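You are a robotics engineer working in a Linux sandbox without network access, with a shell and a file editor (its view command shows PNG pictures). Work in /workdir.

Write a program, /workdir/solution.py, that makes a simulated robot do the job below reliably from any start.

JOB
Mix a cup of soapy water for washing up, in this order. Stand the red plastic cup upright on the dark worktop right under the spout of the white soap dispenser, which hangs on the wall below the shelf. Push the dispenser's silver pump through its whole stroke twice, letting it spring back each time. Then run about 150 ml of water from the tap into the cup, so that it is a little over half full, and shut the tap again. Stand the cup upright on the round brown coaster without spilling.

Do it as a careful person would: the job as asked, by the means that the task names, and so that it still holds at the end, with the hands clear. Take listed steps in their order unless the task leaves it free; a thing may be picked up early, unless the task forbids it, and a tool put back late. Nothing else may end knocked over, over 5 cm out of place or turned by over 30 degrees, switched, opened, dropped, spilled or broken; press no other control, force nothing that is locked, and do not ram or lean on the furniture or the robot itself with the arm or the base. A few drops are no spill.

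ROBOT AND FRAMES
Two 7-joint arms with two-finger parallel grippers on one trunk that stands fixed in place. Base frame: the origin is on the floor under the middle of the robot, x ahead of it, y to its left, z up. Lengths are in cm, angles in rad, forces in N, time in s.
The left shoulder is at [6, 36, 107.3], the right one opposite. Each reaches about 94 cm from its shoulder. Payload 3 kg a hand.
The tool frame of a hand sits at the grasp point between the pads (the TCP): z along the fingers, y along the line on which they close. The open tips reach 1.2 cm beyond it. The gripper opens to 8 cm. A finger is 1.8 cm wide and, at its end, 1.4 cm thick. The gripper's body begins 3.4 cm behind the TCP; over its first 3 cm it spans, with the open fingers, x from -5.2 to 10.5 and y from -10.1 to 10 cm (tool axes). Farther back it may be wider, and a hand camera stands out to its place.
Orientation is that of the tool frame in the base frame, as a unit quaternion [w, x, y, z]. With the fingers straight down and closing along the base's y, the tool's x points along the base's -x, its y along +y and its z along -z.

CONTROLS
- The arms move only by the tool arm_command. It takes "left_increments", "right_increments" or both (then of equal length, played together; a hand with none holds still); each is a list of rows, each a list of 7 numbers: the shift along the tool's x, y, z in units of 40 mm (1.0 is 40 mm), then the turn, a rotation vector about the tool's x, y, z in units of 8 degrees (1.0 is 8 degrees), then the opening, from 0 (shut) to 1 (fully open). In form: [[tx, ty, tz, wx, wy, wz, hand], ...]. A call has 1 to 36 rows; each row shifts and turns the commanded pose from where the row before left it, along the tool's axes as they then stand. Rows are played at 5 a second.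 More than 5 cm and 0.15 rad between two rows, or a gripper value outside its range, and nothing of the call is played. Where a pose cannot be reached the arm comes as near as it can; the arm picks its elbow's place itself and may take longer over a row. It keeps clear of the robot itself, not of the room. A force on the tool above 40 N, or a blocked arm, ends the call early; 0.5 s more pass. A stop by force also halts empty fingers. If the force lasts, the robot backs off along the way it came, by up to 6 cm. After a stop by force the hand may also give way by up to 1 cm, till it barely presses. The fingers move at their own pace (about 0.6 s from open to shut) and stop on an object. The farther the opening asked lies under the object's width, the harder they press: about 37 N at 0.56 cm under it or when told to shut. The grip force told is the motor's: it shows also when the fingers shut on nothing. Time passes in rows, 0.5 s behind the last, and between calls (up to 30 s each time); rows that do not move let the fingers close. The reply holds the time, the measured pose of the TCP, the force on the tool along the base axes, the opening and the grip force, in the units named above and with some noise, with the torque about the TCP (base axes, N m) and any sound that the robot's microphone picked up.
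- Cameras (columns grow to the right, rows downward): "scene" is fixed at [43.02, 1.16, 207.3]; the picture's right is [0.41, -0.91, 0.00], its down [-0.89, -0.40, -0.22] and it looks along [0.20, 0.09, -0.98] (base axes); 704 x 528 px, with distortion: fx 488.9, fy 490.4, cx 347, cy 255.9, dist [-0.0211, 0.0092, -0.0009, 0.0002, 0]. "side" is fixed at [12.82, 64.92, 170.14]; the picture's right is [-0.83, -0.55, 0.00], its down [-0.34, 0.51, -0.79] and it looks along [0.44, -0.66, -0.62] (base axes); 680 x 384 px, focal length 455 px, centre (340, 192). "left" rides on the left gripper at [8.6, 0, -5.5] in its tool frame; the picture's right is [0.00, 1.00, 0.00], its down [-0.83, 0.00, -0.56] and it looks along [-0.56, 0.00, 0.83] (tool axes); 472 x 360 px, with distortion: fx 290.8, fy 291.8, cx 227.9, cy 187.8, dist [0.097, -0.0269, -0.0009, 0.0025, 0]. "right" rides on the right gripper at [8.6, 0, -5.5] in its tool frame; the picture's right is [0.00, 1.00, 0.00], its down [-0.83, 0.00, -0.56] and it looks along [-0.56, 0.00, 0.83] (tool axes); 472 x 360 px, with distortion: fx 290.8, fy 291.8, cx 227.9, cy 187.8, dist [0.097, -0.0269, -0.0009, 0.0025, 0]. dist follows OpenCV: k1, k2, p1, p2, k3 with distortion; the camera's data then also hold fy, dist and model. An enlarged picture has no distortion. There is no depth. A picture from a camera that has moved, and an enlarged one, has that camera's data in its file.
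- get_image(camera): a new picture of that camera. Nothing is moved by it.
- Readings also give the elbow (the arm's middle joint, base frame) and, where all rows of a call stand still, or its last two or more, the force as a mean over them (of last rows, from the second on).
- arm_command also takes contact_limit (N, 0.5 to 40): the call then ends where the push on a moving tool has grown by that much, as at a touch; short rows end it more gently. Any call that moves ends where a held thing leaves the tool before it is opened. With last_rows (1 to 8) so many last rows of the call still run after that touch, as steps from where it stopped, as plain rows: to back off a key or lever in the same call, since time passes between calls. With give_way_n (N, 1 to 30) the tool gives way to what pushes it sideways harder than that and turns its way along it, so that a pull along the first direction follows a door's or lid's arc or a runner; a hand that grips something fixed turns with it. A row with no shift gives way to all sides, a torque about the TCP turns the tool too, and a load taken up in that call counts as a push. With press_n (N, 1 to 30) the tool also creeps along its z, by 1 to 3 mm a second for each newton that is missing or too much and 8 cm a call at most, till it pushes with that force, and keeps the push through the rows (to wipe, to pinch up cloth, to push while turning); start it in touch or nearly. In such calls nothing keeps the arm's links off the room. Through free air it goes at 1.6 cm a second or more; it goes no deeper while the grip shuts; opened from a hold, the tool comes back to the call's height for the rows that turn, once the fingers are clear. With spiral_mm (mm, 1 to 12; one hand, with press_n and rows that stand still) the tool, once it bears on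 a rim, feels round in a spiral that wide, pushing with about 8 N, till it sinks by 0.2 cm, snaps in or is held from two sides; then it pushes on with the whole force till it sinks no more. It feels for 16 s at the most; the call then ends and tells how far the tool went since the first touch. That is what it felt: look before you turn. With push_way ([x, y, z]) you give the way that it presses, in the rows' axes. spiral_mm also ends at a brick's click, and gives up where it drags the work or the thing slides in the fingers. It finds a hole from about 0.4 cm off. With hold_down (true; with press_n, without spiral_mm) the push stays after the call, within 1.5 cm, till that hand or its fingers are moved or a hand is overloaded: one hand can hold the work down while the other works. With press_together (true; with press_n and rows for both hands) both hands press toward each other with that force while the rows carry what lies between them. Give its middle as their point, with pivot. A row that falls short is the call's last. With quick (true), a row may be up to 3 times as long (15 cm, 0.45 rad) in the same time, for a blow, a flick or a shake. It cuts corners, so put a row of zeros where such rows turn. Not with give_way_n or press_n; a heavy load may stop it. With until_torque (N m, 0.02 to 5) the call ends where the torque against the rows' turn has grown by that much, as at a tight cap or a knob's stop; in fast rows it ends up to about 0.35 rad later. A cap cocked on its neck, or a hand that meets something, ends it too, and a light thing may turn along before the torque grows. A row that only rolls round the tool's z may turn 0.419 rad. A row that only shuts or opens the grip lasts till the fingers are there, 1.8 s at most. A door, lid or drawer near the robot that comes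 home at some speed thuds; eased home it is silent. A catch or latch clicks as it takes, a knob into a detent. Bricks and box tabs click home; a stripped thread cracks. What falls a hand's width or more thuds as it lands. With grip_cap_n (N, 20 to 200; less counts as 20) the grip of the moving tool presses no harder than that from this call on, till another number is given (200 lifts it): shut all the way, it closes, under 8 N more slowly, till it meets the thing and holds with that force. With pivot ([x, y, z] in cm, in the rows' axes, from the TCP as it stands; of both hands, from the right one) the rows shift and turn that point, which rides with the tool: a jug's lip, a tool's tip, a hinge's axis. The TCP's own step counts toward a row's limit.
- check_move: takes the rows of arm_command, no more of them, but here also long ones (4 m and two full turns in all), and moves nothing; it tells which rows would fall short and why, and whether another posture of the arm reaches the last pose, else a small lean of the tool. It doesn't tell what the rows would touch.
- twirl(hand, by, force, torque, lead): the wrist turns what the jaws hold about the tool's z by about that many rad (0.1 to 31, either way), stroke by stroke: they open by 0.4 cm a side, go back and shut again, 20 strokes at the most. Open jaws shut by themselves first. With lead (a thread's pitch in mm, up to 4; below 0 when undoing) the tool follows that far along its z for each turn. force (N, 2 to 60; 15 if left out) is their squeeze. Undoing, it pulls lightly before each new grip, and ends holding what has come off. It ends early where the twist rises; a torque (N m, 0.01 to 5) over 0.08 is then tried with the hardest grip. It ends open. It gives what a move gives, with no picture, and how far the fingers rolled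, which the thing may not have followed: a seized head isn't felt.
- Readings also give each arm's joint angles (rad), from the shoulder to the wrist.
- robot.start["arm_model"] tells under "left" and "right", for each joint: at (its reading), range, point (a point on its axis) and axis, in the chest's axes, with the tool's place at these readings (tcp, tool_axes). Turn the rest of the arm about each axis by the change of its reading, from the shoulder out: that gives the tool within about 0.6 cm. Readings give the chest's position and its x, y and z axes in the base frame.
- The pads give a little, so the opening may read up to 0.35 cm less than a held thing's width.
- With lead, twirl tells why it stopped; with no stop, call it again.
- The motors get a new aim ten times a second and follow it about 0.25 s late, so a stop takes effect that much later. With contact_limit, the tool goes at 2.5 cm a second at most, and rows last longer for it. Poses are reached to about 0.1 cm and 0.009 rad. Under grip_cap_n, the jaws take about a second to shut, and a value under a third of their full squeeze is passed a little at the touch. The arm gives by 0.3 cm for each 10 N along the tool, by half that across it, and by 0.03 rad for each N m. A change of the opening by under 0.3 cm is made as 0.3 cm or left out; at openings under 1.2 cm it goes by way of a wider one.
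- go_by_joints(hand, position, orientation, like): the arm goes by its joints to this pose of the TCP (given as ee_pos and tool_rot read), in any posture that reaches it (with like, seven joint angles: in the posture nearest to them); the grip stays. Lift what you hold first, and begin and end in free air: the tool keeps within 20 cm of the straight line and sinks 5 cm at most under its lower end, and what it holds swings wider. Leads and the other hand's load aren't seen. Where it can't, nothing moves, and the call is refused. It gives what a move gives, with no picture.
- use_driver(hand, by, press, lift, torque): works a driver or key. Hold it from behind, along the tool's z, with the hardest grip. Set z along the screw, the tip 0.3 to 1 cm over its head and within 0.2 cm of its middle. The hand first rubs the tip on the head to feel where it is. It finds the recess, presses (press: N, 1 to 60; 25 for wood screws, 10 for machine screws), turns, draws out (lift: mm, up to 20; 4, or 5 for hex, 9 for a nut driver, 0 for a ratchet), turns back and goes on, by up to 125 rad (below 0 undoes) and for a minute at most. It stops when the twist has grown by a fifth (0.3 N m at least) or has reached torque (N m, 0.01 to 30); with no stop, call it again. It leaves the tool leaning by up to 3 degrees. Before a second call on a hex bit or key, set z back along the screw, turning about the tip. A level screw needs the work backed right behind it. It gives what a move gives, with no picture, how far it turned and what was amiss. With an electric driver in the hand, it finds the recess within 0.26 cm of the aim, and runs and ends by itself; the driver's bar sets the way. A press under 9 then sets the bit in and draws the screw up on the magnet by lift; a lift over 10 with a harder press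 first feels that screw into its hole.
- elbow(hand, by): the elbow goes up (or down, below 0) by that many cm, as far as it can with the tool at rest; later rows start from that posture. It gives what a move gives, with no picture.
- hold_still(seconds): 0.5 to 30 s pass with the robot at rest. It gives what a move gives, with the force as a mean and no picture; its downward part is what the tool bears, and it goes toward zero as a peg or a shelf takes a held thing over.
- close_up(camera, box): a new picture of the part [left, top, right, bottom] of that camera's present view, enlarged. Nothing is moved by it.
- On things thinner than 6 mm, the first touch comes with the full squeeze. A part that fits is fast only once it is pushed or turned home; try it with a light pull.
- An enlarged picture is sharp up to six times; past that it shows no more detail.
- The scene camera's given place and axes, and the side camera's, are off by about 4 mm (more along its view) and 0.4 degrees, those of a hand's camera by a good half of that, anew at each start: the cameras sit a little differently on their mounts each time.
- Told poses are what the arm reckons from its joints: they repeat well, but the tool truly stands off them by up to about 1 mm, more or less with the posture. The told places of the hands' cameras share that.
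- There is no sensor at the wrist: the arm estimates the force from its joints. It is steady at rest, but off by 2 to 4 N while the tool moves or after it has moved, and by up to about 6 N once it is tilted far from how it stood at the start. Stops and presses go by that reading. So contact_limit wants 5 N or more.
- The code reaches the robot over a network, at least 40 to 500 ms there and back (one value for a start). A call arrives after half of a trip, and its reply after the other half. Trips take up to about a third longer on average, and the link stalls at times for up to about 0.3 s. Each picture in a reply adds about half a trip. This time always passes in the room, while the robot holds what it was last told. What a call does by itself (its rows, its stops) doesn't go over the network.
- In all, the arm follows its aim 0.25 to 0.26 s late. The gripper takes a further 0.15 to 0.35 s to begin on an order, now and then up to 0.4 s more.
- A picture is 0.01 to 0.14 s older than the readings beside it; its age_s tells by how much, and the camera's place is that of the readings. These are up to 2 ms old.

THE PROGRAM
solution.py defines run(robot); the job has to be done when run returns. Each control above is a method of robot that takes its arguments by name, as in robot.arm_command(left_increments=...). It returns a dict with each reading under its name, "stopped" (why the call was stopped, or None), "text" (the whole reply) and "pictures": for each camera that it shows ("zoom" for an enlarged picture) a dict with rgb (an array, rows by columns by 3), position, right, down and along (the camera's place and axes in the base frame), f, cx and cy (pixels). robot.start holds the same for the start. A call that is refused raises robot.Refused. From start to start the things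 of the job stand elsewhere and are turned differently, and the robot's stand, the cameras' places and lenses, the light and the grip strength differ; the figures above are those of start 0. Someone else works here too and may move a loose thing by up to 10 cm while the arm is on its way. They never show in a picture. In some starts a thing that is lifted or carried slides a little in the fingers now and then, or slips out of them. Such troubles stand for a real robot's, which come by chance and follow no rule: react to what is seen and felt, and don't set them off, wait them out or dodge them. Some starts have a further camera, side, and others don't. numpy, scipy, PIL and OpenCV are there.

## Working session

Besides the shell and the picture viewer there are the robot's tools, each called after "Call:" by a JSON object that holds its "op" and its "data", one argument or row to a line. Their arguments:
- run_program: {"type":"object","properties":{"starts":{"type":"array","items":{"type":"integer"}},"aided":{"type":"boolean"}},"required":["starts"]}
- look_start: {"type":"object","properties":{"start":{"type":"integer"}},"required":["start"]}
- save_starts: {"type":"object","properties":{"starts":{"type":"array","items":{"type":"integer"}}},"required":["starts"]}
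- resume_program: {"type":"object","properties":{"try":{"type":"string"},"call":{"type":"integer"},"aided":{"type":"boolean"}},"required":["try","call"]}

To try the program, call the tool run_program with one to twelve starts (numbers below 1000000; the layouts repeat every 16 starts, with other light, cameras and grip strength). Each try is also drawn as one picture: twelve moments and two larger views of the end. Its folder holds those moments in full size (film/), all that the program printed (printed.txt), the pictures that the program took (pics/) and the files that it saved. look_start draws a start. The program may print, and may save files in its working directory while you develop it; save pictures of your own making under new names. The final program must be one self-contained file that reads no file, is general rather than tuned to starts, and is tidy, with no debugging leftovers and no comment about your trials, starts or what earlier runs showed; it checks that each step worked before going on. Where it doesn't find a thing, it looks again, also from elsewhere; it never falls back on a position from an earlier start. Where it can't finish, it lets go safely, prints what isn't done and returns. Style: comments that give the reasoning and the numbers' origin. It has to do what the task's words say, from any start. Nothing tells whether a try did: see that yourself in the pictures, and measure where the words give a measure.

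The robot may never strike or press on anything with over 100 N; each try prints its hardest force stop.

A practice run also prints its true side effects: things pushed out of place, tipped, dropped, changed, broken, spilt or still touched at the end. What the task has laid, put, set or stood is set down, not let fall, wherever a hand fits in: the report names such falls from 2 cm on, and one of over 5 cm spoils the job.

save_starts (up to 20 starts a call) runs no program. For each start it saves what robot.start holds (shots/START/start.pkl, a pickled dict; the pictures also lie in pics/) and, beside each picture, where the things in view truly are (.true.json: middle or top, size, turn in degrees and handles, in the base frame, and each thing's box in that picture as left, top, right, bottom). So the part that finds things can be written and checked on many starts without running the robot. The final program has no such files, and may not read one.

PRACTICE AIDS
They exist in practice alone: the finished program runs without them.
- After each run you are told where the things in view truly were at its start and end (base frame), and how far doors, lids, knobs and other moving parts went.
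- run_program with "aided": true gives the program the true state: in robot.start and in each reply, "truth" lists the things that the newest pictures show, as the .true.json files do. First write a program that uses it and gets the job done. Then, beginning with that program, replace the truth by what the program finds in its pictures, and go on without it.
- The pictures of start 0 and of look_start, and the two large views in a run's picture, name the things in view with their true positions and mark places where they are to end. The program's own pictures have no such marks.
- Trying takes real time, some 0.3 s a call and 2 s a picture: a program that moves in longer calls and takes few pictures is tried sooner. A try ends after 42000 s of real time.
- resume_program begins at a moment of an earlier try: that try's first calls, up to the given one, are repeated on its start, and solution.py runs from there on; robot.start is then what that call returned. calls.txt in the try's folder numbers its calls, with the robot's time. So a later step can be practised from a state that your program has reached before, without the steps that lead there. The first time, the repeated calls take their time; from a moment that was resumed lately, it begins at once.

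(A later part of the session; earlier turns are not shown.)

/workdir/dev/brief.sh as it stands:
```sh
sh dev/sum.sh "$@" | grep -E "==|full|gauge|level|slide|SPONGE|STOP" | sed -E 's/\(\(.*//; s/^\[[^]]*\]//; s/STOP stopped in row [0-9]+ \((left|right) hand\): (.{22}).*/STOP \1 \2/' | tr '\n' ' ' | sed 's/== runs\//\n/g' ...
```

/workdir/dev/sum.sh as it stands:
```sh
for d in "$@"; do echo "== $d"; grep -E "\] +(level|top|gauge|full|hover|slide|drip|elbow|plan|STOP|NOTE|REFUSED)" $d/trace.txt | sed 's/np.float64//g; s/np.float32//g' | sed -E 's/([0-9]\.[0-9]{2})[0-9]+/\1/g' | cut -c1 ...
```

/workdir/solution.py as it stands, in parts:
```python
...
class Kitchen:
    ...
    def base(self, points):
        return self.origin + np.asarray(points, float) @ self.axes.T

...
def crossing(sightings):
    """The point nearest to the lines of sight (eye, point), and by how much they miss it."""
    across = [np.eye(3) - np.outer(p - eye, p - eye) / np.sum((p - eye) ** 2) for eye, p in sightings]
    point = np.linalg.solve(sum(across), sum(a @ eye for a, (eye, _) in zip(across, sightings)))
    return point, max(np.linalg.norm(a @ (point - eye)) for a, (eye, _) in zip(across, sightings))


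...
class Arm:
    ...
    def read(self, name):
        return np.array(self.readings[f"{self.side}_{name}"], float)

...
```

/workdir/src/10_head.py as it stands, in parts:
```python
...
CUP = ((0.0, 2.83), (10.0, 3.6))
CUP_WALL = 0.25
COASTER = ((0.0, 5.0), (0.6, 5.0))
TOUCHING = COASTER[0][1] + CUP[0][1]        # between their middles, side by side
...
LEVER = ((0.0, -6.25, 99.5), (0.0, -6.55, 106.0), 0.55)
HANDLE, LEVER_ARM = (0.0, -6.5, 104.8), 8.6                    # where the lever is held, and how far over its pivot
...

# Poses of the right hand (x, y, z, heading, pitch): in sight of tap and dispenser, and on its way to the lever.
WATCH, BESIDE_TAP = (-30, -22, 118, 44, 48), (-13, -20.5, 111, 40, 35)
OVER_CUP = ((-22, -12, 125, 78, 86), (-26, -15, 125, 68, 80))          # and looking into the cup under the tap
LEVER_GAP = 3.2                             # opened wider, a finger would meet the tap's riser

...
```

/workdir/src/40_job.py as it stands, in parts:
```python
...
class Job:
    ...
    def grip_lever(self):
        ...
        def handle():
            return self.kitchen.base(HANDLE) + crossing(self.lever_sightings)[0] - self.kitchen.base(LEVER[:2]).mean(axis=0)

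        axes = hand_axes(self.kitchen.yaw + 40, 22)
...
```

```bash
cd /workdir; sed -n 1,137p src/20_vision.py; echo ...; sed -n 168,307p src/20_vision.py
```

```text
# ---------------------------------------------------------------- geometry

def turn(axis, degrees):
    return Rotation.from_rotvec(np.radians(degrees) * np.asarray(axis, float)).as_matrix()


def level(heading):
    return turn(UP, heading)[:, 0]


def apart(a, b):
    """Distance between two points as seen from above."""
    return float(np.hypot(a[0] - b[0], a[1] - b[1]))


def level_grid(xs, ys, height):
    return np.stack(np.meshgrid(xs, ys, height, indexing="ij"), axis=-1)[:, :, 0]


def rings(foot, shape, axes=np.eye(3)):
    """Points on the rings of a round thing."""
    t = np.linspace(0, 2 * np.pi, 72, endpoint=False)
    return foot + np.vstack([np.column_stack([r * np.cos(t), r * np.sin(t), 0 * t + h]) for h, r in shape]) @ axes.T


class Kitchen:
    """The kitchen frame within the base frame; heights are the same in both."""

    def __init__(self, origin, yaw):
        self.origin, self.yaw, self.axes = np.array([origin[0], origin[1], 0.0]), yaw, turn(UP, yaw)

    def base(self, points):
        return self.origin + np.asarray(points, float) @ self.axes.T

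    def local(self, points):
        return (np.asarray(points, float) - self.origin) @ self.axes


class View:
    """A picture with its camera. shift corrects the camera's place, along the picture's axes."""

    def __init__(self, picture, shift=(0, 0, 0)):
        self.rgb = np.asarray(picture["rgb"], np.float32)
        self.grey = self.rgb.mean(axis=2)
        self.axes = np.array([picture["right"], picture["down"], picture["along"]], float)
        self.eye = np.asarray(picture["position"], float) + np.asarray(shift, float) @ self.axes
        self.focal = np.array([picture["f"], picture.get("fy", picture["f"])], float)
        self.centre = np.array([picture["cx"], picture["cy"]], float)
        self.dist = np.asarray(picture.get("dist", np.zeros(5)), float)
        self.size = np.array(self.grey.shape[::-1])

    def project(self, points):
        """Pixels of base-frame points. The lens formula only holds near the picture, so it is capped."""
        c = (np.asarray(points, float) - self.eye) @ self.axes.T
        x, y = (c[..., i] / np.maximum(c[..., 2], 0.5) for i in (0, 1))
        k1, k2, p1, p2, k3 = self.dist
        r2 = np.minimum(x * x + y * y, 1.5)
        gain = 1 + r2 * (k1 + r2 * (k2 + r2 * k3)) + 2 * np.clip(p1 * y + p2 * x, -0.01, 0.01)
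        return np.stack([x * gain + p2 * r2, y * gain + p1 * r2], axis=-1) * self.focal + self.centre

    def ray(self, pixel):
        seen = ((np.asarray(pixel, float) - self.centre) / self.focal).reshape(1, 1, 2)
        way = np.append(cv2.undistortPoints(seen, np.eye(3), self.dist), 1) @ self.axes
        return way / np.linalg.norm(way)

    def on_plane(self, pixel, point, normal):
        way = self.ray(pixel)
        return self.eye + way * ((point - self.eye) @ normal) / (way @ normal)

    def shows(self, pixels, margin=0):
        return np.all((pixels >= margin) & (pixels <= self.size - 1 - margin), axis=-1)

    def sample(self, image, points, outside=0.0):
        """The image's values at a two-dimensional array of base-frame points."""
        pixels = np.clip(self.project(points), -9, 9999).astype(np.float32)
        return cv2.remap(np.asarray(image, np.float32), pixels, None, cv2.INTER_LINEAR, borderValue=outside)

    def colours(self, blur):
        """Red, green and blue, freed of the camera's colour cast: the bright things here are white or steel."""
        rgb = cv2.GaussianBlur(self.rgb, (0, 0), blur) + 1
        pale = rgb[rgb.min(axis=2) > 0.72 * rgb.max(axis=2)]
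        if len(pale) > 500:
            pale = pale[pale[:, 1] >= np.percentile(pale[:, 1], 80)]
            rgb /= np.median(pale / pale[:, 1:2], axis=0)
        return rgb[..., 0], rgb[..., 1], rgb[..., 2]


# ---------------------------------------------------------------- finding things

def cleaned(mask, close, open_):
    mask = mask.astype(np.uint8)
    for operation, size in ((cv2.MORPH_CLOSE, close), (cv2.MORPH_OPEN, open_)):
        mask = cv2.morphologyEx(mask, operation, cv2.getStructuringElement(cv2.MORPH_ELLIPSE, (size, size)))
    return mask


def red_mask(view, close_by=False):
    """The cup, without its dim mirror image in the worktop. Close by, its wall pales toward the edges."""
    r, g, b = view.colours(1.0)
    hue, redness = r - g > 2.5 * (g - b), r - (g + b) / 2
    core = cleaned(hue & (r > 1.55 * g + 2) & (r > 1.45 * b), 5, 5)
    if not core.any():
        return core
    usual = np.median(redness[core > 0])
    if close_by:
        return cleaned(cv2.dilate(core, np.ones((25, 25), np.uint8)) & hue & (redness > 0.25 * usual), 5, 5)
    return cleaned(core & (redness > 0.45 * usual), 5, 5)


def cork_mask(view):
    r, g, b = view.colours(1.5)
    return cleaned((r > 1.62 * b + 3) & (g > 1.25 * b) & (r > 1.17 * g) & (r < 1.7 * g), 5, 5)


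def green_mask(view):
    r, g, b = view.colours(1.5)
    return cleaned((g > 1.3 * r + 3) & (g > 1.15 * b), 3, 5)


def outlines(mask, least_area):
    """Outlines of the mask's largest patches."""
    found = cv2.findContours(mask, cv2.RETR_EXTERNAL, cv2.CHAIN_APPROX_NONE)[0]
    found = sorted((c for c in found if cv2.contourArea(c) > least_area), key=cv2.contourArea, reverse=True)
    return [c[:, 0].astype(float) for c in found[:5]]


def silhouette(view, points):
    return cv2.convexHull(view.project(points).astype(np.float32))[:, 0].astype(float)


def beyond(polygon, pixels):
    """How far each pixel lies outside a convex polygon (below 0 inside)."""
    sides = np.roll(polygon, -1, axis=0) - polygon
    normals = np.column_stack([sides[:, 1], -sides[:, 0]]) / (np.linalg.norm(sides, axis=1)[:, None] + 1e-9)
    return (pixels @ normals.T - (polygon * normals).sum(axis=1)).max(axis=1)


...
def find_standing(view, mask, shape, height, kitchen, least_share):
    """The foot of an upright round thing on the worktop beside the sink, or None."""
    patches = outlines(mask, 60)
    best, best_share = None, least_share
    for patch in patches:
        guess = view.on_plane(patch.mean(axis=0), (height + shape[-1][0] / 2) * UP, UP)
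        if view.eye[2] < height + 2.5 * shape[-1][0]:
            # From low down the foot's near edge tells the range better than the middle does.
            edge = view.on_plane(patch[np.argmin(patch @ view.axes[:2, 2])], height * UP, UP)
            way = view.ray(patch.mean(axis=0)) * [1, 1, 0]
            guess = view.eye + way / np.linalg.norm(way) * (apart(edge, view.eye) + shape[0][1])
        x, y, _ = kitchen.local(guess)
        if not (-65 < x < 12 and SINK_WIDTH / 2 - 6 < y < 90) or (guess - view.eye) @ view.axes[2] < 0:
            continue

        def model(place):
            return rings(np.append(place, height), shape)

        # Something in front may cut the thing in two, so patches within its span are taken along.
        span = np.ptp(view.project(model(guess[:2])), axis=0).max()
        near = [p for p in patches if np.linalg.norm(p.mean(axis=0) - patch.mean(axis=0)) < span]
        for pixels in [patch] + [np.vstack(near)] * (len(near) > 1):
            place, share, outside = fit_outline(view, pixels, model, guess[:2])
            if share > best_share and outside < 0.2:
                best, best_share = np.append(place, height), share
    return best


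def find_cup(view, kitchen, height=WORKTOP):
    return find_standing(view, red_mask(view), CUP, height, kitchen, 0.5)


def find_coaster(view, kitchen):
    return find_standing(view, cork_mask(view), COASTER, WORKTOP, kitchen, 0.35)


def find_sink(views):
    """The kitchen frame, from the sink's bright rim on the dark worktop, or None."""
    cell = 0.25
    xs, ys = np.arange(5, 120, cell), np.arange(-85, 55, cell)
    grid = level_grid(xs, ys, WORKTOP + 0.2)
    bright = np.zeros(grid.shape[:2], np.float32)
    for view in views:
        shade = np.log(cv2.medianBlur(view.grey, 3) + 5)
        split = np.log(cv2.threshold(np.minimum(view.grey, np.percentile(view.grey, 75)).astype(np.uint8),
                                     0, 1, cv2.THRESH_OTSU)[0] + 5)
        bright += view.sample(np.clip((shade - split) / 0.25, -1, 1), grid) / len(views)
    steps = np.arange(-140, 141) * cell
    offsets = np.stack(np.meshgrid(steps, steps, indexing="ij"), axis=-1)
    best, best_score = None, 0.25
    for yaw in np.arange(-15, 15.1, 0.5):
        out = (np.abs(offsets @ turn(UP, yaw)[:2, :2]) - [SINK_DEPTH / 2, SINK_WIDTH / 2]).max(axis=2)
        rim = (-out * np.exp(-(out / 0.9) ** 2)).astype(np.float32)    # bright within the edge, dark beyond
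        _, score, _, (j, i) = cv2.minMaxLoc(cv2.matchTemplate(bright, rim / np.abs(rim).sum(), cv2.TM_CCORR))
        if score > best_score:
            middle = np.array([xs[i + 140], ys[j + 140], 0])
            best, best_score = Kitchen(middle + (SINK_DEPTH / 2 - SINK_BACK) * level(yaw), yaw), score
    return best


def camera_shift(view):
    """How far a hand's camera sits off its told place, from its open black pads before a light wall.

    On a true mount the pads' middles lie 4.5 cm to either side and 9.5 cm deep in the picture,
    3.81 cm under its axis, and each shows 3.7 cm2. Returns None if the dark patches do not fit that.
    """
    grey = cv2.GaussianBlur(view.grey, (0, 0), 1.2)
    slopes, areas = [], []
    for side in (-4.5, 4.5):
        u, v = view.project(view.eye + np.array([side, 3.81, 9.5]) @ view.axes).astype(int)
        window = grey[v - 70:v + 70, u - 68:u + 68]
        black, wall = np.percentile(window, [7, 60])
        dark = cleaned(window < 0.7 * black + 0.3 * wall, 1, 11)       # under the shaded grey of the fingers
        _, _, stats, middles = cv2.connectedComponentsWithStats(dark)
        if len(stats) < 2:
            return None
        pad = 1 + np.argmax(stats[1:, cv2.CC_STAT_AREA])
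        way = view.axes @ view.ray(middles[pad] + [u - 68, v - 70])
        slopes.append(way / way[2])
        areas.append(stats[pad, cv2.CC_STAT_AREA])
    depth = 9.0 / (slopes[1][0] - slopes[0][0])
    if np.abs(np.array(areas) * depth ** 2 / view.focal.prod() / 3.7 - 1).max() > 0.13:
        return None
    return np.array([0, 3.81, 9.5]) - depth * np.mean(slopes, axis=0)


def crossing(sightings):
    """The point nearest to the lines of sight (eye, point), and by how much they miss it."""
    across = [np.eye(3) - np.outer(p - eye, p - eye) / np.sum((p - eye) ** 2) for eye, p in sightings]
    point = np.linalg.solve(sum(across), sum(a @ eye for a, (eye, _) in zip(across, sightings)))
    return point, max(np.linalg.norm(a @ (point - eye)) for a, (eye, _) in zip(across, sightings))


def find_tube(view, low, high, radius, reach):
    """How far a chrome tube lies beside the line low-high, as a vector across the view, or None.

    Chrome has no colour of its own, but it is streaked lengthwise while the tiles behind it are plain.
    """
    cell = 0.04
    side = np.cross(UP, low - view.eye)
    side /= np.linalg.norm(side)
    offsets = np.arange(-1, 1, cell / (reach + radius + 1)) * (reach + radius + 1)
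    points = np.linspace(low, high, 60)[:, None] + offsets[:, None] * side
    shade = cv2.GaussianBlur(np.log(view.sample(view.grey, points) + 10), (0, 0), sigmaX=1, sigmaY=3)
    streaks = np.tanh(np.abs(np.gradient(shade, cell, axis=1)) / 0.6).mean(axis=0)
    out = np.abs(offsets - offsets[:, None]) - radius
    within, beside = out < 0, (out > 0) & (out < 0.6)
    contrast = within @ streaks / within.sum(axis=1) - beside @ streaks / beside.sum(axis=1)
    contrast = np.where(np.abs(offsets) < reach, gaussian_filter1d(contrast, 1.5), 0)
    global LAST; LAST = contrast.max()  #DEV
    return offsets[np.argmax(contrast)] * side if contrast.max() > 0.15 else None


def find_label(view, kitchen):
    """The middle of the dispenser's green lettering, or None."""
    r, g, b = view.colours(1.0)
    pixels = np.argwhere(g - np.maximum(r, b) > 8)[:, ::-1]
    if len(pixels) < 60:
        return None
    return view.on_plane(np.median(pixels, axis=0), kitchen.base([LABEL_X, 0, 0]), kitchen.axes[:, 0])


def find_button(view, kitchen, near):
    """The middle of the pump's round face within 2 cm of near, on the same upright plane, or None."""
    cell = 0.05
    steps = np.arange(-1, 1, cell / (2 + BUTTON_RADIUS)) * (2 + BUTTON_RADIUS)
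    points = near + steps[:, None, None] * UP + steps[:, None] * kitchen.axes[:, 1]
    shade = cv2.GaussianBlur(np.log(view.sample(view.grey, points) + 10), (0, 0), 1.5)
    slope_up, slope_side = np.gradient(shade, cell)
    # All round the true middle the shade steps across the rim, and hardly changes along it.
    score = np.zeros(shade.shape)
    for angle in np.linspace(0, 2 * np.pi, 48, endpoint=False):
        s, c = np.sin(angle), np.cos(angle)
        edge = np.tanh(2 * (np.abs(s * slope_up + c * slope_side) - np.abs(c * slope_up - s * slope_side)))
        score += np.roll(edge, (-round(s * BUTTON_RADIUS / cell), -round(c * BUTTON_RADIUS / cell)), (0, 1)) / 48
    score[np.hypot(steps, steps[:, None]) > 2] = 0
    global LAST; LAST = score.max()  #DEV
    return points[np.unravel_index(np.argmax(score), score.shape)] if score.max() > 0.35 else None
```

```bash
cd /workdir; for r in 022_start64 022_start69 022_start70 023_start79 024_start73; do echo == $r; grep -B4 -A1 "STOP.*force" runs/$r/trace.txt | grep -v STOP | cut -c1-70; done; echo; grep -A12 watch runs/024_start80/trace.txt | grep home | head -16; sh dev/brief.sh runs/024_*
```

```text
== 022_start64
[60 t96]    home 0.1 0.41 [-14.    1.9  -0.2] None
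[61 t99]    home 0.1 0.32 [-15.2   1.7  -1.8] None
[62 t102]    home 0.1 0.23 [-17.    1.9  -1.7] None
[63 t104]    home 0.1 0.18 [-17.7   2.3  -1.7] None
[64 t106]    home 0.1 0.34 [-13.5   4.1   1.7] stopped in row 3 (left 
== 022_start69
[97 t156]    home 0.1 0.32 [-14.6   4.   -2.1] None
[98 t158]    home 0.1 0.22 [-16.6   3.9  -2.3] None
[99 t160]    home 0.1 0.18 [-17.6   3.2  -2.6] None
[100 t163]    home 0.1 0.11 [-18.2   2.9  -2.8] None
[101 t165]    home 0.1 0.32 [-13.5   1.6   1.6] stopped in row 5 (left
== 022_start70
[109 t156]    home 0.1 0.37 [-14.    0.1  -2.3] None
[110 t158]    home 0.1 0.3 [-15.   -0.2  -2.1] None
[111 t160]    home 0.1 0.19 [-16.6  -0.6  -1.7] None
[112 t162]    home 0.1 0.15 [-18.    0.   -1.7] None
[113 t164]    home 0.1 0.42 [-12.2  -0.7  -1. ] stopped in row 3 (left
== 023_start79
[87 t108]    home 0.1 0.41 [-13.8   3.   -2.2] None
[88 t110]    home 0.1 0.33 [-15.1   2.9  -2.3] None
[89 t113]    home 0.1 0.25 [-15.6   2.7  -2.6] None
[90 t115]    home 0.1 0.17 [-16.8   3.   -2.4] None
[91 t116]    home 0.1 0.34 [-13.2   3.1  -2.7] stopped in row 6 (left 
== 024_start73
[66 t79]    home 0.1 0.36 [-19.6  -0.2  -3.7] None
[67 t81]    home 0.1 0.31 [-20.4   0.   -3.7] None
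[68 t84]    home 0.1 0.22 [-21.8   0.1  -3.7] None
[69 t86]    home 0.1 0.13 [-22.8   0.9  -4. ] None
[70 t87]    home 0.1 0.43 [-17.5   0.7  -1.1] stopped in row 4 (left h

[61 t67]    home 1.36 0.69 [-10.1   1.4  -1.9] None
[62 t67]    home 0.24 0.48 [-12.7   0.9  -1.4] None
[63 t70]    home 0.1 0.42 [-14.4   0.5  -2.7] None
[64 t72]    home 0.1 0.33 [-15.5   0.5  -2.3] None
[65 t74]    home 0.1 0.28 [-16.1   0.8  -2.6] None
[66 t76]    home 0.1 0.18 [-19.3   0.3  -1.7] None
[67 t78]    home 0.1 0.18 [-20.8   0.4  -1.7] None
[68 t80]    home 0.1 0.17 [-27.5   0.6  -2.3] None
[69 t83]    home 0.1 0.17 [-31.4   0.9  -2.7] None
[84 t104]    home 1.27 0.64 [-13.3   1.1  -0.8] None
[85 t105]    home 0.19 0.48 [-15.3   1.2  -1.1] None
[86 t107]    home 0.1 0.43 [-16.    1.5  -0.1] None
[87 t109]    home 0.1 0.34 [-16.8   2.   -0.3] None
[88 t112]    home 0.1 0.24 [-18.    0.9  -0.1] None
[89 t114]    home 0.1 0.17 [-19.7   1.2  -0.4] None
[90 t116]    home 0.1 0.17 [-22.2   1.1  -0.6] None

024_start40  full 5.49 123  gauge 141.97   gauge 150.71   level 147.78  
024_start70  full 3.6 122  gauge 136.22   gauge 153.65   level 147.78  
024_start73    STOP left the force on the tool   full 4.77 126  gauge 136.22   gauge 159.57   level 152.17  
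024_start80  full 4.15 122  gauge 155.12   level 149.24  
```

```bash
cd /workdir; python3 - <<'E'
p='src/10_head.py'; s=open(p).read()
s=s.replace("CUP_WALL = 0.25\n","CUP_WALL = 0.25                             # with it the cup holds 280 ml, so 150 ml is a little over half\n")
s=s.replace('''# Poses of the right hand (x, y, z, heading, pitch): in sight of tap and dispenser, and on its way to the lever.
WATCH, BESIDE_TAP = (-30, -22, 118, 44, 48), (-13, -20.5, 111, 40, 35)
OVER_CUP = ((-22, -12, 125, 78, 86), (-26, -15, 125, 68, 80))          # and looking into the cup under the tap
''','''# Poses of the right hand (x, y, z, heading, pitch): in sight of tap and dispenser, on its way to
# the lever, and looking into the cup under the tap.
WATCH, BESIDE_TAP = (-30, -22, 118, 44, 48), (-13, -20.5, 111, 40, 35)
OVER_CUP = ((-22, -12, 125, 78, 86), (-26, -15, 125, 68, 80))
''')
open(p,'w').write(s)
p='src/40_job.py'; s=open(p).read()
s=s.replace('''            return self.kitchen.base(HANDLE) + crossing(self.lever_sightings)[0] - self.kitchen.base(LEVER[:2]).mean(axis=0)
''','''            off = crossing(self.lever_sightings)[0] - self.kitchen.base(LEVER[:2]).mean(axis=0)
            return self.kitchen.base(HANDLE) + off
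''')
open(p,'w').write(s)
import numpy as np
h=np.arange(0.2,10,0.05); r=2.58+0.077*h; print(0.05*np.pi*(r**2).sum())
E
sh dev/build.sh final; awk 'length>120{print FILENAME": "FNR": "length}' solution.py; python3 -m pycodestyle --max-line-length=120 solution.py 2>&1 | head; grep -n -i -E "trace|LAST|dev_|truth|start [0-9]|trial" solution.py; sh dev/build.sh
```

```text
273.17704895770214
1152 solution.py
python3.13: No module named pycodestyle
521:        A rigid stop met at over 0.1 cm/s trips the force guard, so the last bit is crept. Up to
879:        raise NotDone("no grip on the cup lasts")
1093:        last = self.coaster
1095:        detours = [self.kitchen.base([np.clip(self.kitchen.local(last)[0] + step, -50, 0), LANE_Y, WORKTOP])
1104:            if seen is None and self.coaster is last:
1122:        print("No waterline shows in the last look." if seen is None else f"The last look shows {seen:.0f} ml.")
1220 solution.py
```

Call:
{"op": "run_program", "data": {
  "starts": [90,91,92,93,94,95,96,97,98,99,100,101]
}}

```text
start 90: the program ran to its end; ended at 396 s after 289 calls; force stops 0; side effects: none; picture: runs/025_start90/film.png
truly, at the start (base frame, cm): plastic cup middle [48.0, 10.7, 96.0], turned -81.0 degrees; spot under the soap dispenser top [78.0, 16.0, 91.0], turned -90.0 degrees; dish soap pump middle [79.4, 16.0, 121.9], slid to -0.0 (shut 0.0, open 1.1); coaster middle [74.5, 13.7, 91.3], turned 118.0 degrees; tap spout middle [75.0, -22.0, 118.2], turned to 0.0 degrees (shut 0.0, open 60.0); kitchen timer middle [75.6, 33.0, 158.7], turned -90.0 degrees; tumbler middle [77.6, 23.0, 161.6], turned -90.0 degrees; dial middle [75.6, 33.0, 161.8], turned to 0.0 degrees (shut 0.0, open 355.0); tumbler middle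 [77.6, 14.0, 161.6], turned -90.0 degrees; tumbler middle [77.6, 5.0, 161.6], turned -90.0 degrees
truly, at the end (base frame, cm): plastic cup middle [71.3, 12.0, 96.6], turned -80.0 degrees; spot under the soap dispenser top [78.0, 16.0, 91.0], turned -90.0 degrees; dish soap pump middle [79.4, 16.0, 121.9], slid to -0.0 (shut 0.0, open 1.1); coaster middle [71.6, 11.9, 91.3], turned 115.0 degrees; tap spout middle [75.0, -22.0, 118.2], turned to 0.0 degrees (shut 0.0, open 60.0); tumbler middle [77.6, 14.0, 161.6], turned -90.0 degrees; tumbler middle [77.6, 23.0, 161.6], turned -90.0 degrees; tumbler middle [77.6, 5.0, 161.6], turned -90.0 degrees; tap lever middle [82.8, -28.0, 98.2], turned to 0.0 degrees (shut 0.0, open 40.0); kitchen timer middle [75.6, 33.0, 158.7], turned -90.0 degrees; sponge middle [52.0, 28.0, 92.6]; dial middle [75.6, 33.0, 161.8], turned to 0.0 degrees (shut 0.0, open 355.0)
truly, parts that move: dish soap pump slides from 0 (shut) to 11 (open) mm: -0 at the start, -0 to 11 on the way, -0 at the end; tap spout turns from 0 (shut) to 60 (open) degrees: 0 at the start, 0 to 0 on the way, 0 at the end; dial turns from 0 (shut) to 355 (open) degrees: 0 at the start, 0 to 0 on the way, 0 at the end; tap lever turns from 0 (shut) to 40 (open) degrees: 0 at the start, 0 to 3.5 on the way, 0 at the end
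The last look shows 148 ml.
The cup of soapy water stands on the coaster.

start 91: the program ran to its end; ended at 310 s after 243 calls; force stops 1, the hardest at 40 N; side effects: none; picture: runs/025_start91/film.png
truly, at the start (base frame, cm): plastic cup middle [34.6, 14.5, 96.0], turned -113.0 degrees; spot under the soap dispenser top [73.0, 16.0, 91.0], turned -90.0 degrees; dish soap pump middle [74.4, 16.0, 121.9], slid to -0.0 (shut 0.0, open 1.1); coaster middle [53.0, 16.0, 91.3], turned -147.0 degrees; tap spout middle [70.0, -22.0, 118.2], turned to 0.0 degrees (shut 0.0, open 60.0)
truly, at the end (base frame, cm): plastic cup middle [52.9, 15.6, 96.6], turned -114.0 degrees; spot under the soap dispenser top [73.0, 16.0, 91.0], turned -90.0 degrees; dish soap pump middle [74.4, 16.0, 121.9], slid to -0.0 (shut 0.0, open 1.1); coaster middle [53.0, 16.0, 91.3], turned -147.0 degrees; tap spout middle [70.0, -22.0, 118.2], turned to -0.0 degrees (shut 0.0, open 60.0); tap lever middle [77.8, -28.0, 98.2], turned to 0.0 degrees (shut 0.0, open 40.0); sponge middle [37.5, 28.0, 92.6]
truly, parts that move: dish soap pump slides from 0 (shut) to 11 (open) mm: -0 at the start, -0 to 11 on the way, -0 at the end; tap spout turns from 0 (shut) to 60 (open) degrees: 0 at the start, 0 to 0 on the way, -0 at the end; tap lever turns from 0 (shut) to 40 (open) degrees: 0 at the start, 0 to 4.7 on the way, 0 at the end; top sink unit drawer slides from 0 (shut) to 475 (open) mm: 0 at the start, 0 to 0 on the way, 0 at the end
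The last look shows 142 ml.
The cup of soapy water stands on the coaster.

start 92: the program ran to its end; ended at 430 s after 264 calls; force stops 0; side effects: none; picture: runs/025_start92/film.png
truly, at the start (base frame, cm): plastic cup middle [44.4, 14.1, 96.0], turned 142.0 degrees; spot under the soap dispenser top [78.0, 21.0, 91.0], turned -90.0 degrees; dish soap pump middle [79.4, 21.0, 121.9], slid to -0.0 (shut 0.0, open 1.1); coaster middle [57.9, 19.7, 91.3], turned 94.0 degrees; tap spout middle [75.0, -17.0, 118.2], turned to 0.0 degrees (shut 0.0, open 60.0); kitchen timer middle [75.6, 38.0, 158.7], turned -90.0 degrees; tumbler middle [77.6, 28.0, 161.6], turned -90.0 degrees; tumbler middle [77.6, 19.0, 161.6], turned -90.0 degrees; tumbler middle [77.6, 10.0, 161.6], turned -90.0 degrees
truly, at the end (base frame, cm): plastic cup middle [57.8, 19.4, 96.6], turned 142.0 degrees; spot under the soap dispenser top [78.0, 21.0, 91.0], turned -90.0 degrees; dish soap pump middle [79.4, 21.0, 121.9], slid to -0.0 (shut 0.0, open 1.1); coaster middle [57.9, 19.7, 91.3], turned 94.0 degrees; tap spout middle [75.0, -17.0, 118.2], turned to 0.0 degrees (shut 0.0, open 60.0); tumbler middle [77.6, 19.0, 161.6], turned -90.0 degrees; tumbler middle [77.6, 28.0, 161.6], turned -90.0 degrees; tumbler middle [77.6, 10.0, 161.6], turned -90.0 degrees; kitchen timer middle [75.6, 38.0, 158.7], turned -90.0 degrees; tap lever middle [82.8, -23.0, 98.2], turned to 0.0 degrees (shut 0.0, open 40.0); sponge middle [48.3, 33.0, 92.6]; ice tub lid middle [57.0, -75.0, 94.3], turned -90.0 degrees
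truly, parts that move: dish soap pump slides from 0 (shut) to 11 (open) mm: -0 at the start, -0 to 11 on the way, -0 at the end; tap spout turns from 0 (shut) to 60 (open) degrees: 0 at the start, 0 to 0 on the way, 0 at the end; tap lever turns from 0 (shut) to 40 (open) degrees: 0 at the start, 0 to 3.6 on the way, 0 at the end
The last look shows 152 ml.
The cup of soapy water stands on the coaster.

start 93: the program ran to its end; ended at 396 s after 277 calls; force stops 0; side effects: none; picture: runs/025_start93/film.png
truly, at the start (base frame, cm): plastic cup middle [27.0, 18.5, 96.0], turned 71.0 degrees; spot under the soap dispenser top [73.0, 26.0, 91.0], turned -90.0 degrees; dish soap pump middle [74.4, 26.0, 121.9], slid to -0.0 (shut 0.0, open 1.1); coaster middle [53.8, 31.6, 91.3], turned 171.0 degrees; tumbler middle [72.6, 24.0, 161.6], turned -90.0 degrees; tumbler middle [72.6, 15.0, 161.6], turned -90.0 degrees; tap spout middle [70.0, -12.0, 118.2], turned to 0.0 degrees (shut 0.0, open 60.0)
truly, at the end (base frame, cm): plastic cup middle [53.7, 31.7, 96.6], turned 77.0 degrees; spot under the soap dispenser top [73.0, 26.0, 91.0], turned -90.0 degrees; dish soap pump middle [74.4, 26.0, 121.9], slid to -0.0 (shut 0.0, open 1.1); coaster middle [53.8, 31.6, 91.3], turned 171.0 degrees; tap spout middle [70.0, -12.0, 118.2], turned to -0.0 degrees (shut 0.0, open 60.0); tumbler middle [72.6, 24.0, 161.6], turned -90.0 degrees; tumbler middle [72.6, 15.0, 161.6], turned -90.0 degrees; tap lever middle [77.8, -18.0, 98.2], turned to 0.0 degrees (shut 0.0, open 40.0); ice tub lid middle [52.0, -70.0, 94.3], turned -90.0 degrees; sponge middle [33.1, 38.0, 92.6]
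truly, parts that move: dish soap pump slides from 0 (shut) to 11 (open) mm: -0 at the start, -0 to 11 on the way, -0 at the end; tap spout turns from 0 (shut) to 60 (open) degrees: 0 at the start, 0 to 0 on the way, -0 at the end; tap lever turns from 0 (shut) to 40 (open) degrees: 0 at the start, 0 to 4.1 on the way, 0 at the end
The last look shows 149 ml.
The cup of soapy water stands on the coaster.

start 94: the program ran to its end; ended at 389 s after 281 calls; force stops 0; side effects: none; picture: runs/025_start94/film.png
truly, at the start (base frame, cm): plastic cup middle [36.7, 17.8, 96.0], turned -34.0 degrees; spot under the soap dispenser top [73.0, 21.0, 91.0], turned -90.0 degrees; dish soap pump middle [74.4, 21.0, 121.9], slid to -0.0 (shut 0.0, open 1.1); coaster middle [53.5, 17.1, 91.3], turned -68.0 degrees; kitchen timer middle [70.6, 38.0, 158.7], turned -90.0 degrees; tumbler middle [72.6, 28.0, 161.6], turned -90.0 degrees; tumbler middle [72.6, 19.0, 161.6], turned -90.0 degrees; tap spout middle [70.0, -17.0, 118.2], turned to 0.0 degrees (shut 0.0, open 60.0); dial middle [70.6, 38.0, 161.8], turned to 0.0 degrees (shut 0.0, open 355.0); tumbler middle [72.6, 10.0, 161.6], turned -90.0 degrees; spice jar middle [72.6, 49.0, 162.0], turned -90.0 degrees
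truly, at the end (base frame, cm): plastic cup middle [53.4, 17.1, 96.6], turned -43.0 degrees; spot under the soap dispenser top [73.0, 21.0, 91.0], turned -90.0 degrees; dish soap pump middle [74.4, 21.0, 121.9], slid to -0.0 (shut 0.0, open 1.1); coaster middle [53.5, 17.1, 91.3], turned -68.0 degrees; tap spout middle [70.0, -17.0, 118.2], turned to -0.0 degrees (shut 0.0, open 60.0); tumbler middle [72.6, 19.0, 161.6], turned -90.0 degrees; tumbler middle [72.6, 28.0, 161.6], turned -90.0 degrees; tumbler middle [72.6, 10.0, 161.6], turned -90.0 degrees; tap lever middle [77.8, -23.0, 98.2], turned to 0.0 degrees (shut 0.0, open 40.0); kitchen timer middle [70.6, 38.0, 158.7], turned -90.0 degrees; dial middle [70.6, 38.0, 161.8], turned to 0.0 degrees (shut 0.0, open 355.0); sponge middle [35.6, 33.0, 92.6]
truly, parts that move: dish soap pump slides from 0 (shut) to 11 (open) mm: -0 at the start, -0 to 11 on the way, -0 at the end; tap spout turns from 0 (shut) to 60 (open) degrees: 0 at the start, 0 to 0 on the way, -0 at the end; dial turns from 0 (shut) to 355 (open) degrees: 0 at the start, 0 to 0 on the way, 0 at the end; tap lever turns from 0 (shut) to 40 (open) degrees: 0 at the start, 0 to 4.4 on the way, 0 at the end
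The last look shows 151 ml.
The cup of soapy water stands on the coaster.

start 95: the program ran to its end; ended at 426 s after 271 calls; force stops 0; side effects: none; picture: runs/025_start95/film.png
truly, at the start (base frame, cm): plastic cup middle [34.4, 20.5, 96.0], turned 4.0 degrees; spot under the soap dispenser top [73.0, 21.0, 91.0], turned -90.0 degrees; dish soap pump middle [74.4, 21.0, 121.9], slid to -0.0 (shut 0.0, open 1.1); coaster middle [48.5, 26.3, 91.3], turned -106.0 degrees; tumbler middle [72.6, 19.0, 161.6], turned -90.0 degrees; tumbler middle [72.6, 10.0, 161.6], turned -90.0 degrees
truly, at the end (base frame, cm): plastic cup middle [48.8, 26.1, 96.6], turned 14.0 degrees; spot under the soap dispenser top [73.0, 21.0, 91.0], turned -90.0 degrees; dish soap pump middle [74.4, 21.0, 121.9], slid to -0.0 (shut 0.0, open 1.1); coaster middle [48.5, 26.3, 91.3], turned -106.0 degrees; tap spout middle [70.0, -17.0, 118.2], turned to -0.0 degrees (shut 0.0, open 60.0); tumbler middle [72.6, 19.0, 161.6], turned -90.0 degrees; tumbler middle [72.6, 10.0, 161.6], turned -90.0 degrees; tap lever middle [77.8, -23.0, 98.2], turned to 0.0 degrees (shut 0.0, open 40.0); sponge middle [36.9, 33.0, 92.6]
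truly, parts that move: dish soap pump slides from 0 (shut) to 11 (open) mm: -0 at the start, -0 to 11 on the way, -0 at the end; tap spout turns from 0 (shut) to 60 (open) degrees: 0 at the start, 0 to 0 on the way, -0 at the end; tap lever turns from 0 (shut) to 40 (open) degrees: 0 at the start, 0 to 4.3 on the way, 0 at the end
The last look shows 142 ml.
The cup of soapy water stands on the coaster.

start 96: the program ran to its end; ended at 462 s after 297 calls; force stops 0; side effects: none; picture: runs/025_start96/film.png
truly, at the start (base frame, cm): plastic cup middle [44.4, 17.7, 96.0], turned 91.0 degrees; spot under the soap dispenser top [78.0, 21.0, 91.0], turned -90.0 degrees; dish soap pump middle [79.4, 21.0, 121.9], slid to -0.0 (shut 0.0, open 1.1); coaster middle [62.9, 25.2, 91.3], turned 157.0 degrees
truly, at the end (base frame, cm): plastic cup middle [62.8, 25.3, 96.6], turned 120.0 degrees; spot under the soap dispenser top [78.0, 21.0, 91.0], turned -90.0 degrees; dish soap pump middle [79.4, 21.0, 121.9], slid to -0.0 (shut 0.0, open 1.1); coaster middle [63.1, 25.5, 91.3], turned 157.0 degrees; tap spout middle [75.0, -17.0, 118.2], turned to -0.0 degrees (shut 0.0, open 60.0); tumbler middle [77.6, 10.0, 161.6], turned -90.0 degrees; tap lever middle [82.8, -23.0, 98.2], turned to 0.0 degrees (shut 0.0, open 40.0); sponge middle [51.6, 33.0, 92.6]; ice tub lid middle [57.0, -75.0, 94.3], turned -90.0 degrees
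truly, parts that move: dish soap pump slides from 0 (shut) to 11 (open) mm: -0 at the start, -0 to 11 on the way, -0 at the end; tap spout turns from 0 (shut) to 60 (open) degrees: 0 at the start, 0 to 0 on the way, -0 at the end; tap lever turns from 0 (shut) to 40 (open) degrees: 0 at the start, 0 to 3.9 on the way, 0 at the end
Taking a fresh grip: the cup slid in the fingers.
The last look shows 155 ml.
The cup of soapy water stands on the coaster.

start 97: the program ran to its end; ended at 387 s after 261 calls; force stops 1, the hardest at 40 N; side effects: none; picture: runs/025_start97/film.png
truly, at the start (base frame, cm): plastic cup middle [54.9, 15.2, 96.0], turned 77.0 degrees; spot under the soap dispenser top [78.0, 16.0, 91.0], turned -90.0 degrees; dish soap pump middle [79.4, 16.0, 121.9], slid to -0.0 (shut 0.0, open 1.1); coaster middle [69.9, 12.1, 91.3], turned -110.0 degrees; tap spout middle [75.0, -22.0, 118.2], turned to 0.0 degrees (shut 0.0, open 60.0); tumbler middle [77.6, 14.0, 161.6], turned -90.0 degrees; tumbler middle [77.6, 23.0, 161.6], turned -90.0 degrees
truly, at the end (base frame, cm): plastic cup middle [70.2, 12.5, 96.6], turned 85.0 degrees; spot under the soap dispenser top [78.0, 16.0, 91.0], turned -90.0 degrees; dish soap pump middle [79.4, 16.0, 121.9], slid to -0.0 (shut 0.0, open 1.1); coaster middle [69.9, 12.1, 91.3], turned -110.0 degrees; tap spout middle [75.0, -22.0, 118.2], turned to -0.0 degrees (shut 0.0, open 60.0); tumbler middle [77.6, 14.0, 161.6], turned -90.0 degrees; tumbler middle [77.6, 23.0, 161.6], turned -90.0 degrees; tumbler middle [77.6, 5.0, 161.6], turned -90.0 degrees; tap lever middle [82.8, -28.0, 98.2], turned to 0.0 degrees (shut 0.0, open 40.0); sponge middle [39.8, 28.0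, 92.6]; ice tub lid middle [57.0, -80.0, 94.3], turned -90.0 degrees
truly, parts that move: dish soap pump slides from 0 (shut) to 11 (open) mm: -0 at the start, -0 to 11 on the way, -0 at the end; tap spout turns from 0 (shut) to 60 (open) degrees: 0 at the start, 0 to 0 on the way, -0 at the end; tap lever turns from 0 (shut) to 40 (open) degrees: 0 at the start, 0 to 4.1 on the way, 0 at the end
The last look shows 148 ml.
The cup of soapy water stands on the coaster.

start 98: the program ran to its end; ended at 404 s after 274 calls; force stops 1, the hardest at 40 N; side effects: none; picture: runs/025_start98/film.png
truly, at the start (base frame, cm): plastic cup middle [46.4, 14.6, 96.0], turned 42.0 degrees; spot under the soap dispenser top [73.0, 21.0, 91.0], turned -90.0 degrees; dish soap pump middle [74.4, 21.0, 121.9], slid to -0.0 (shut 0.0, open 1.1); coaster middle [66.3, 17.3, 91.3], turned -59.0 degrees; tap spout middle [70.0, -17.0, 118.2], turned to 0.0 degrees (shut 0.0, open 60.0); tumbler middle [72.6, 19.0, 161.6], turned -90.0 degrees; tumbler middle [72.6, 10.0, 161.6], turned -90.0 degrees; sponge middle [45.1, 33.0, 92.6]
truly, at the end (base frame, cm): plastic cup middle [66.0, 17.1, 96.6], turned 43.0 degrees; spot under the soap dispenser top [73.0, 21.0, 91.0], turned -90.0 degrees; dish soap pump middle [74.4, 21.0, 121.9], slid to -0.0 (shut 0.0, open 1.1); coaster middle [65.9, 17.1, 91.3], turned -59.0 degrees; tap spout middle [70.0, -17.0, 118.2], turned to -0.0 degrees (shut 0.0, open 60.0); tumbler middle [72.6, 19.0, 161.6], turned -90.0 degrees; tumbler middle [72.6, 10.0, 161.6], turned -90.0 degrees; tap lever middle [77.8, -23.0, 98.2], turned to 0.0 degrees (shut 0.0, open 40.0); sponge middle [45.1, 33.0, 92.6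]
truly, parts that move: dish soap pump slides from 0 (shut) to 11 (open) mm: -0 at the start, -0 to 11 on the way, -0 at the end; tap spout turns from 0 (shut) to 60 (open) degrees: 0 at the start, 0 to 0 on the way, -0 at the end; tap lever turns from 0 (shut) to 40 (open) degrees: 0 at the start, 0 to 4.1 on the way, 0 at the end
The last look shows 149 ml.
The cup of soapy water stands on the coaster.

start 99: the program ran to its end; ended at 327 s after 244 calls; force stops 2, the hardest at 40 N; side effects: none; picture: runs/025_start99/film.png
truly, at the start (base frame, cm): plastic cup middle [46.1, 10.5, 96.0], turned 65.0 degrees; spot under the soap dispenser top [73.0, 16.0, 91.0], turned -90.0 degrees; dish soap pump middle [74.4, 16.0, 121.9], slid to -0.0 (shut 0.0, open 1.1); coaster middle [72.8, 11.0, 91.3], turned -133.0 degrees; tap spout middle [70.0, -22.0, 118.2], turned to 0.0 degrees (shut 0.0, open 60.0); tumbler middle [72.6, 5.0, 161.6], turned -90.0 degrees; tumbler middle [72.6, 14.0, 161.6], turned -90.0 degrees
truly, at the end (base frame, cm): plastic cup middle [75.9, 9.9, 96.6], turned 64.0 degrees; spot under the soap dispenser top [73.0, 16.0, 91.0], turned -90.0 degrees; dish soap pump middle [74.4, 16.0, 121.9], slid to -0.0 (shut 0.0, open 1.1); coaster middle [76.3, 10.0, 91.3], turned -131.0 degrees; tap spout middle [70.0, -22.0, 118.2], turned to 0.0 degrees (shut 0.0, open 60.0); tumbler middle [72.6, 14.0, 161.6], turned -90.0 degrees; tumbler middle [72.6, 5.0, 161.6], turned -90.0 degrees; tap lever middle [77.8, -28.0, 98.2], turned to 0.0 degrees (shut 0.0, open 40.0); sponge middle [40.0, 31.2, 92.6]
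truly, parts that move: dish soap pump slides from 0 (shut) to 11 (open) mm: -0 at the start, -0 to 10.6 on the way, -0 at the end; tap spout turns from 0 (shut) to 60 (open) degrees: 0 at the start, 0 to 0 on the way, 0 at the end; tap lever turns from 0 (shut) to 40 (open) degrees: 0 at the start, 0 to 3.8 on the way, 0 at the end
The last look shows 139 ml.
The cup of soapy water stands on the coaster.

start 100: the program ran to its end; ended at 361 s after 275 calls; force stops 0; side effects: none; picture: runs/025_start100/film.png
truly, at the start (base frame, cm): plastic cup middle [40.7, 27.6, 96.0], turned 3.0 degrees; spot under the soap dispenser top [73.0, 26.0, 91.0], turned -90.0 degrees; dish soap pump middle [74.4, 26.0, 121.9], slid to -0.0 (shut 0.0, open 1.1); coaster middle [52.6, 19.0, 91.5], turned -5.0 degrees; tumbler middle [72.6, 24.0, 161.6], turned -90.0 degrees; tumbler middle [72.6, 15.0, 161.6], turned -90.0 degrees; tap spout middle [70.0, -12.0, 118.2], turned to 0.0 degrees (shut 0.0, open 60.0)
truly, at the end (base frame, cm): plastic cup middle [52.5, 18.6, 96.8], turned -16.0 degrees; spot under the soap dispenser top [73.0, 26.0, 91.0], turned -90.0 degrees; dish soap pump middle [74.4, 26.0, 121.9], slid to -0.0 (shut 0.0, open 1.1); coaster middle [52.6, 19.0, 91.5], turned -5.0 degrees; tap spout middle [70.0, -12.0, 118.2], turned to -0.0 degrees (shut 0.0, open 60.0); tumbler middle [72.6, 24.0, 161.6], turned -90.0 degrees; tumbler middle [72.6, 15.0, 161.6], turned -90.0 degrees; tap lever middle [77.8, -18.0, 98.2], turned to 0.0 degrees (shut 0.0, open 40.0); sponge middle [44.0, 38.0, 92.6]
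truly, parts that move: dish soap pump slides from 0 (shut) to 11 (open) mm: -0 at the start, -0 to 11 on the way, -0 at the end; tap spout turns from 0 (shut) to 60 (open) degrees: 0 at the start, 0 to 0 on the way, -0 at the end; tap lever turns from 0 (shut) to 40 (open) degrees: 0 at the start, 0 to 4.5 on the way, 0 at the end; top sink unit drawer slides from 0 (shut) to 475 (open) mm: 0 at the start, 0 to 0 on the way, 0 at the end
The last look shows 142 ml.
The cup of soapy water stands on the coaster.

start 101: the program ran to its end; ended at 505 s after 280 calls; force stops 0; side effects: none; picture: runs/025_start101/film.png
truly, at the start (base frame, cm): plastic cup middle [31.8, 29.2, 96.0], turned -141.0 degrees; spot under the soap dispenser top [73.0, 21.0, 91.0], turned -90.0 degrees; dish soap pump middle [74.4, 21.0, 121.9], slid to -0.0 (shut 0.0, open 1.1); coaster middle [37.0, 16.8, 91.3], turned -172.0 degrees; tap spout middle [70.0, -17.0, 118.2], turned to 0.0 degrees (shut 0.0, open 60.0); kitchen timer middle [70.6, 38.0, 158.7], turned -90.0 degrees; dial middle [70.6, 38.0, 161.8], turned to 0.0 degrees (shut 0.0, open 355.0); tumbler middle [72.6, 28.0, 161.6], turned -90.0 degrees; tumbler middle [72.6, 19.0, 161.6], turned -90.0 degrees; spice jar middle [72.6, 49.0, 162.0], turned -90.0 degrees; tumbler middle [72.6, 10.0, 161.6], turned -90.0 degrees; salt shaker middle [70.6, 57.0, 161.4], turned -90.0 degrees; lid middle [72.6, 49.0, 166.4], turned -90.0 degrees; sponge middle [43.0, 33.0, 92.6]
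truly, at the end (base frame, cm): plastic cup middle [37.0, 16.9, 96.6], turned 169.0 degrees; spot under the soap dispenser top [73.0, 21.0, 91.0], turned -90.0 degrees; dish soap pump middle [74.4, 21.0, 121.9], slid to -0.0 (shut 0.0, open 1.1); coaster middle [37.0, 16.8, 91.3], turned -172.0 degrees; tap spout middle [70.0, -17.0, 118.2], turned to -0.0 degrees (shut 0.0, open 60.0); tumbler middle [72.6, 19.0, 161.6], turned -90.0 degrees; tumbler middle [72.6, 28.0, 161.6], turned -90.0 degrees; tumbler middle [72.6, 10.0, 161.6], turned -90.0 degrees; tap lever middle [77.8, -23.0, 98.2], turned to 0.0 degrees (shut 0.0, open 40.0); kitchen timer middle [70.6, 38.0, 158.7], turned -90.0 degrees; sponge middle [43.0, 33.0, 92.6]; dial middle [70.6, 38.0, 161.8], turned to 0.0 degrees (shut 0.0, open 355.0)
truly, parts that move: dish soap pump slides from 0 (shut) to 11 (open) mm: -0 at the start, -0 to 11 on the way, -0 at the end; tap spout turns from 0 (shut) to 60 (open) degrees: 0 at the start, 0 to 0 on the way, -0 at the end; dial turns from 0 (shut) to 355 (open) degrees: 0 at the start, 0 to 0 on the way, 0 at the end; tap lever turns from 0 (shut) to 40 (open) degrees: 0 at the start, 0 to 4.1 on the way, 0 at the end; top sink unit drawer slides from 0 (shut) to 475 (open) mm: 0 at the start, 0 to 0 on the way, 0 at the end
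The last look shows 146 ml.
The cup of soapy water stands on the coaster.
```

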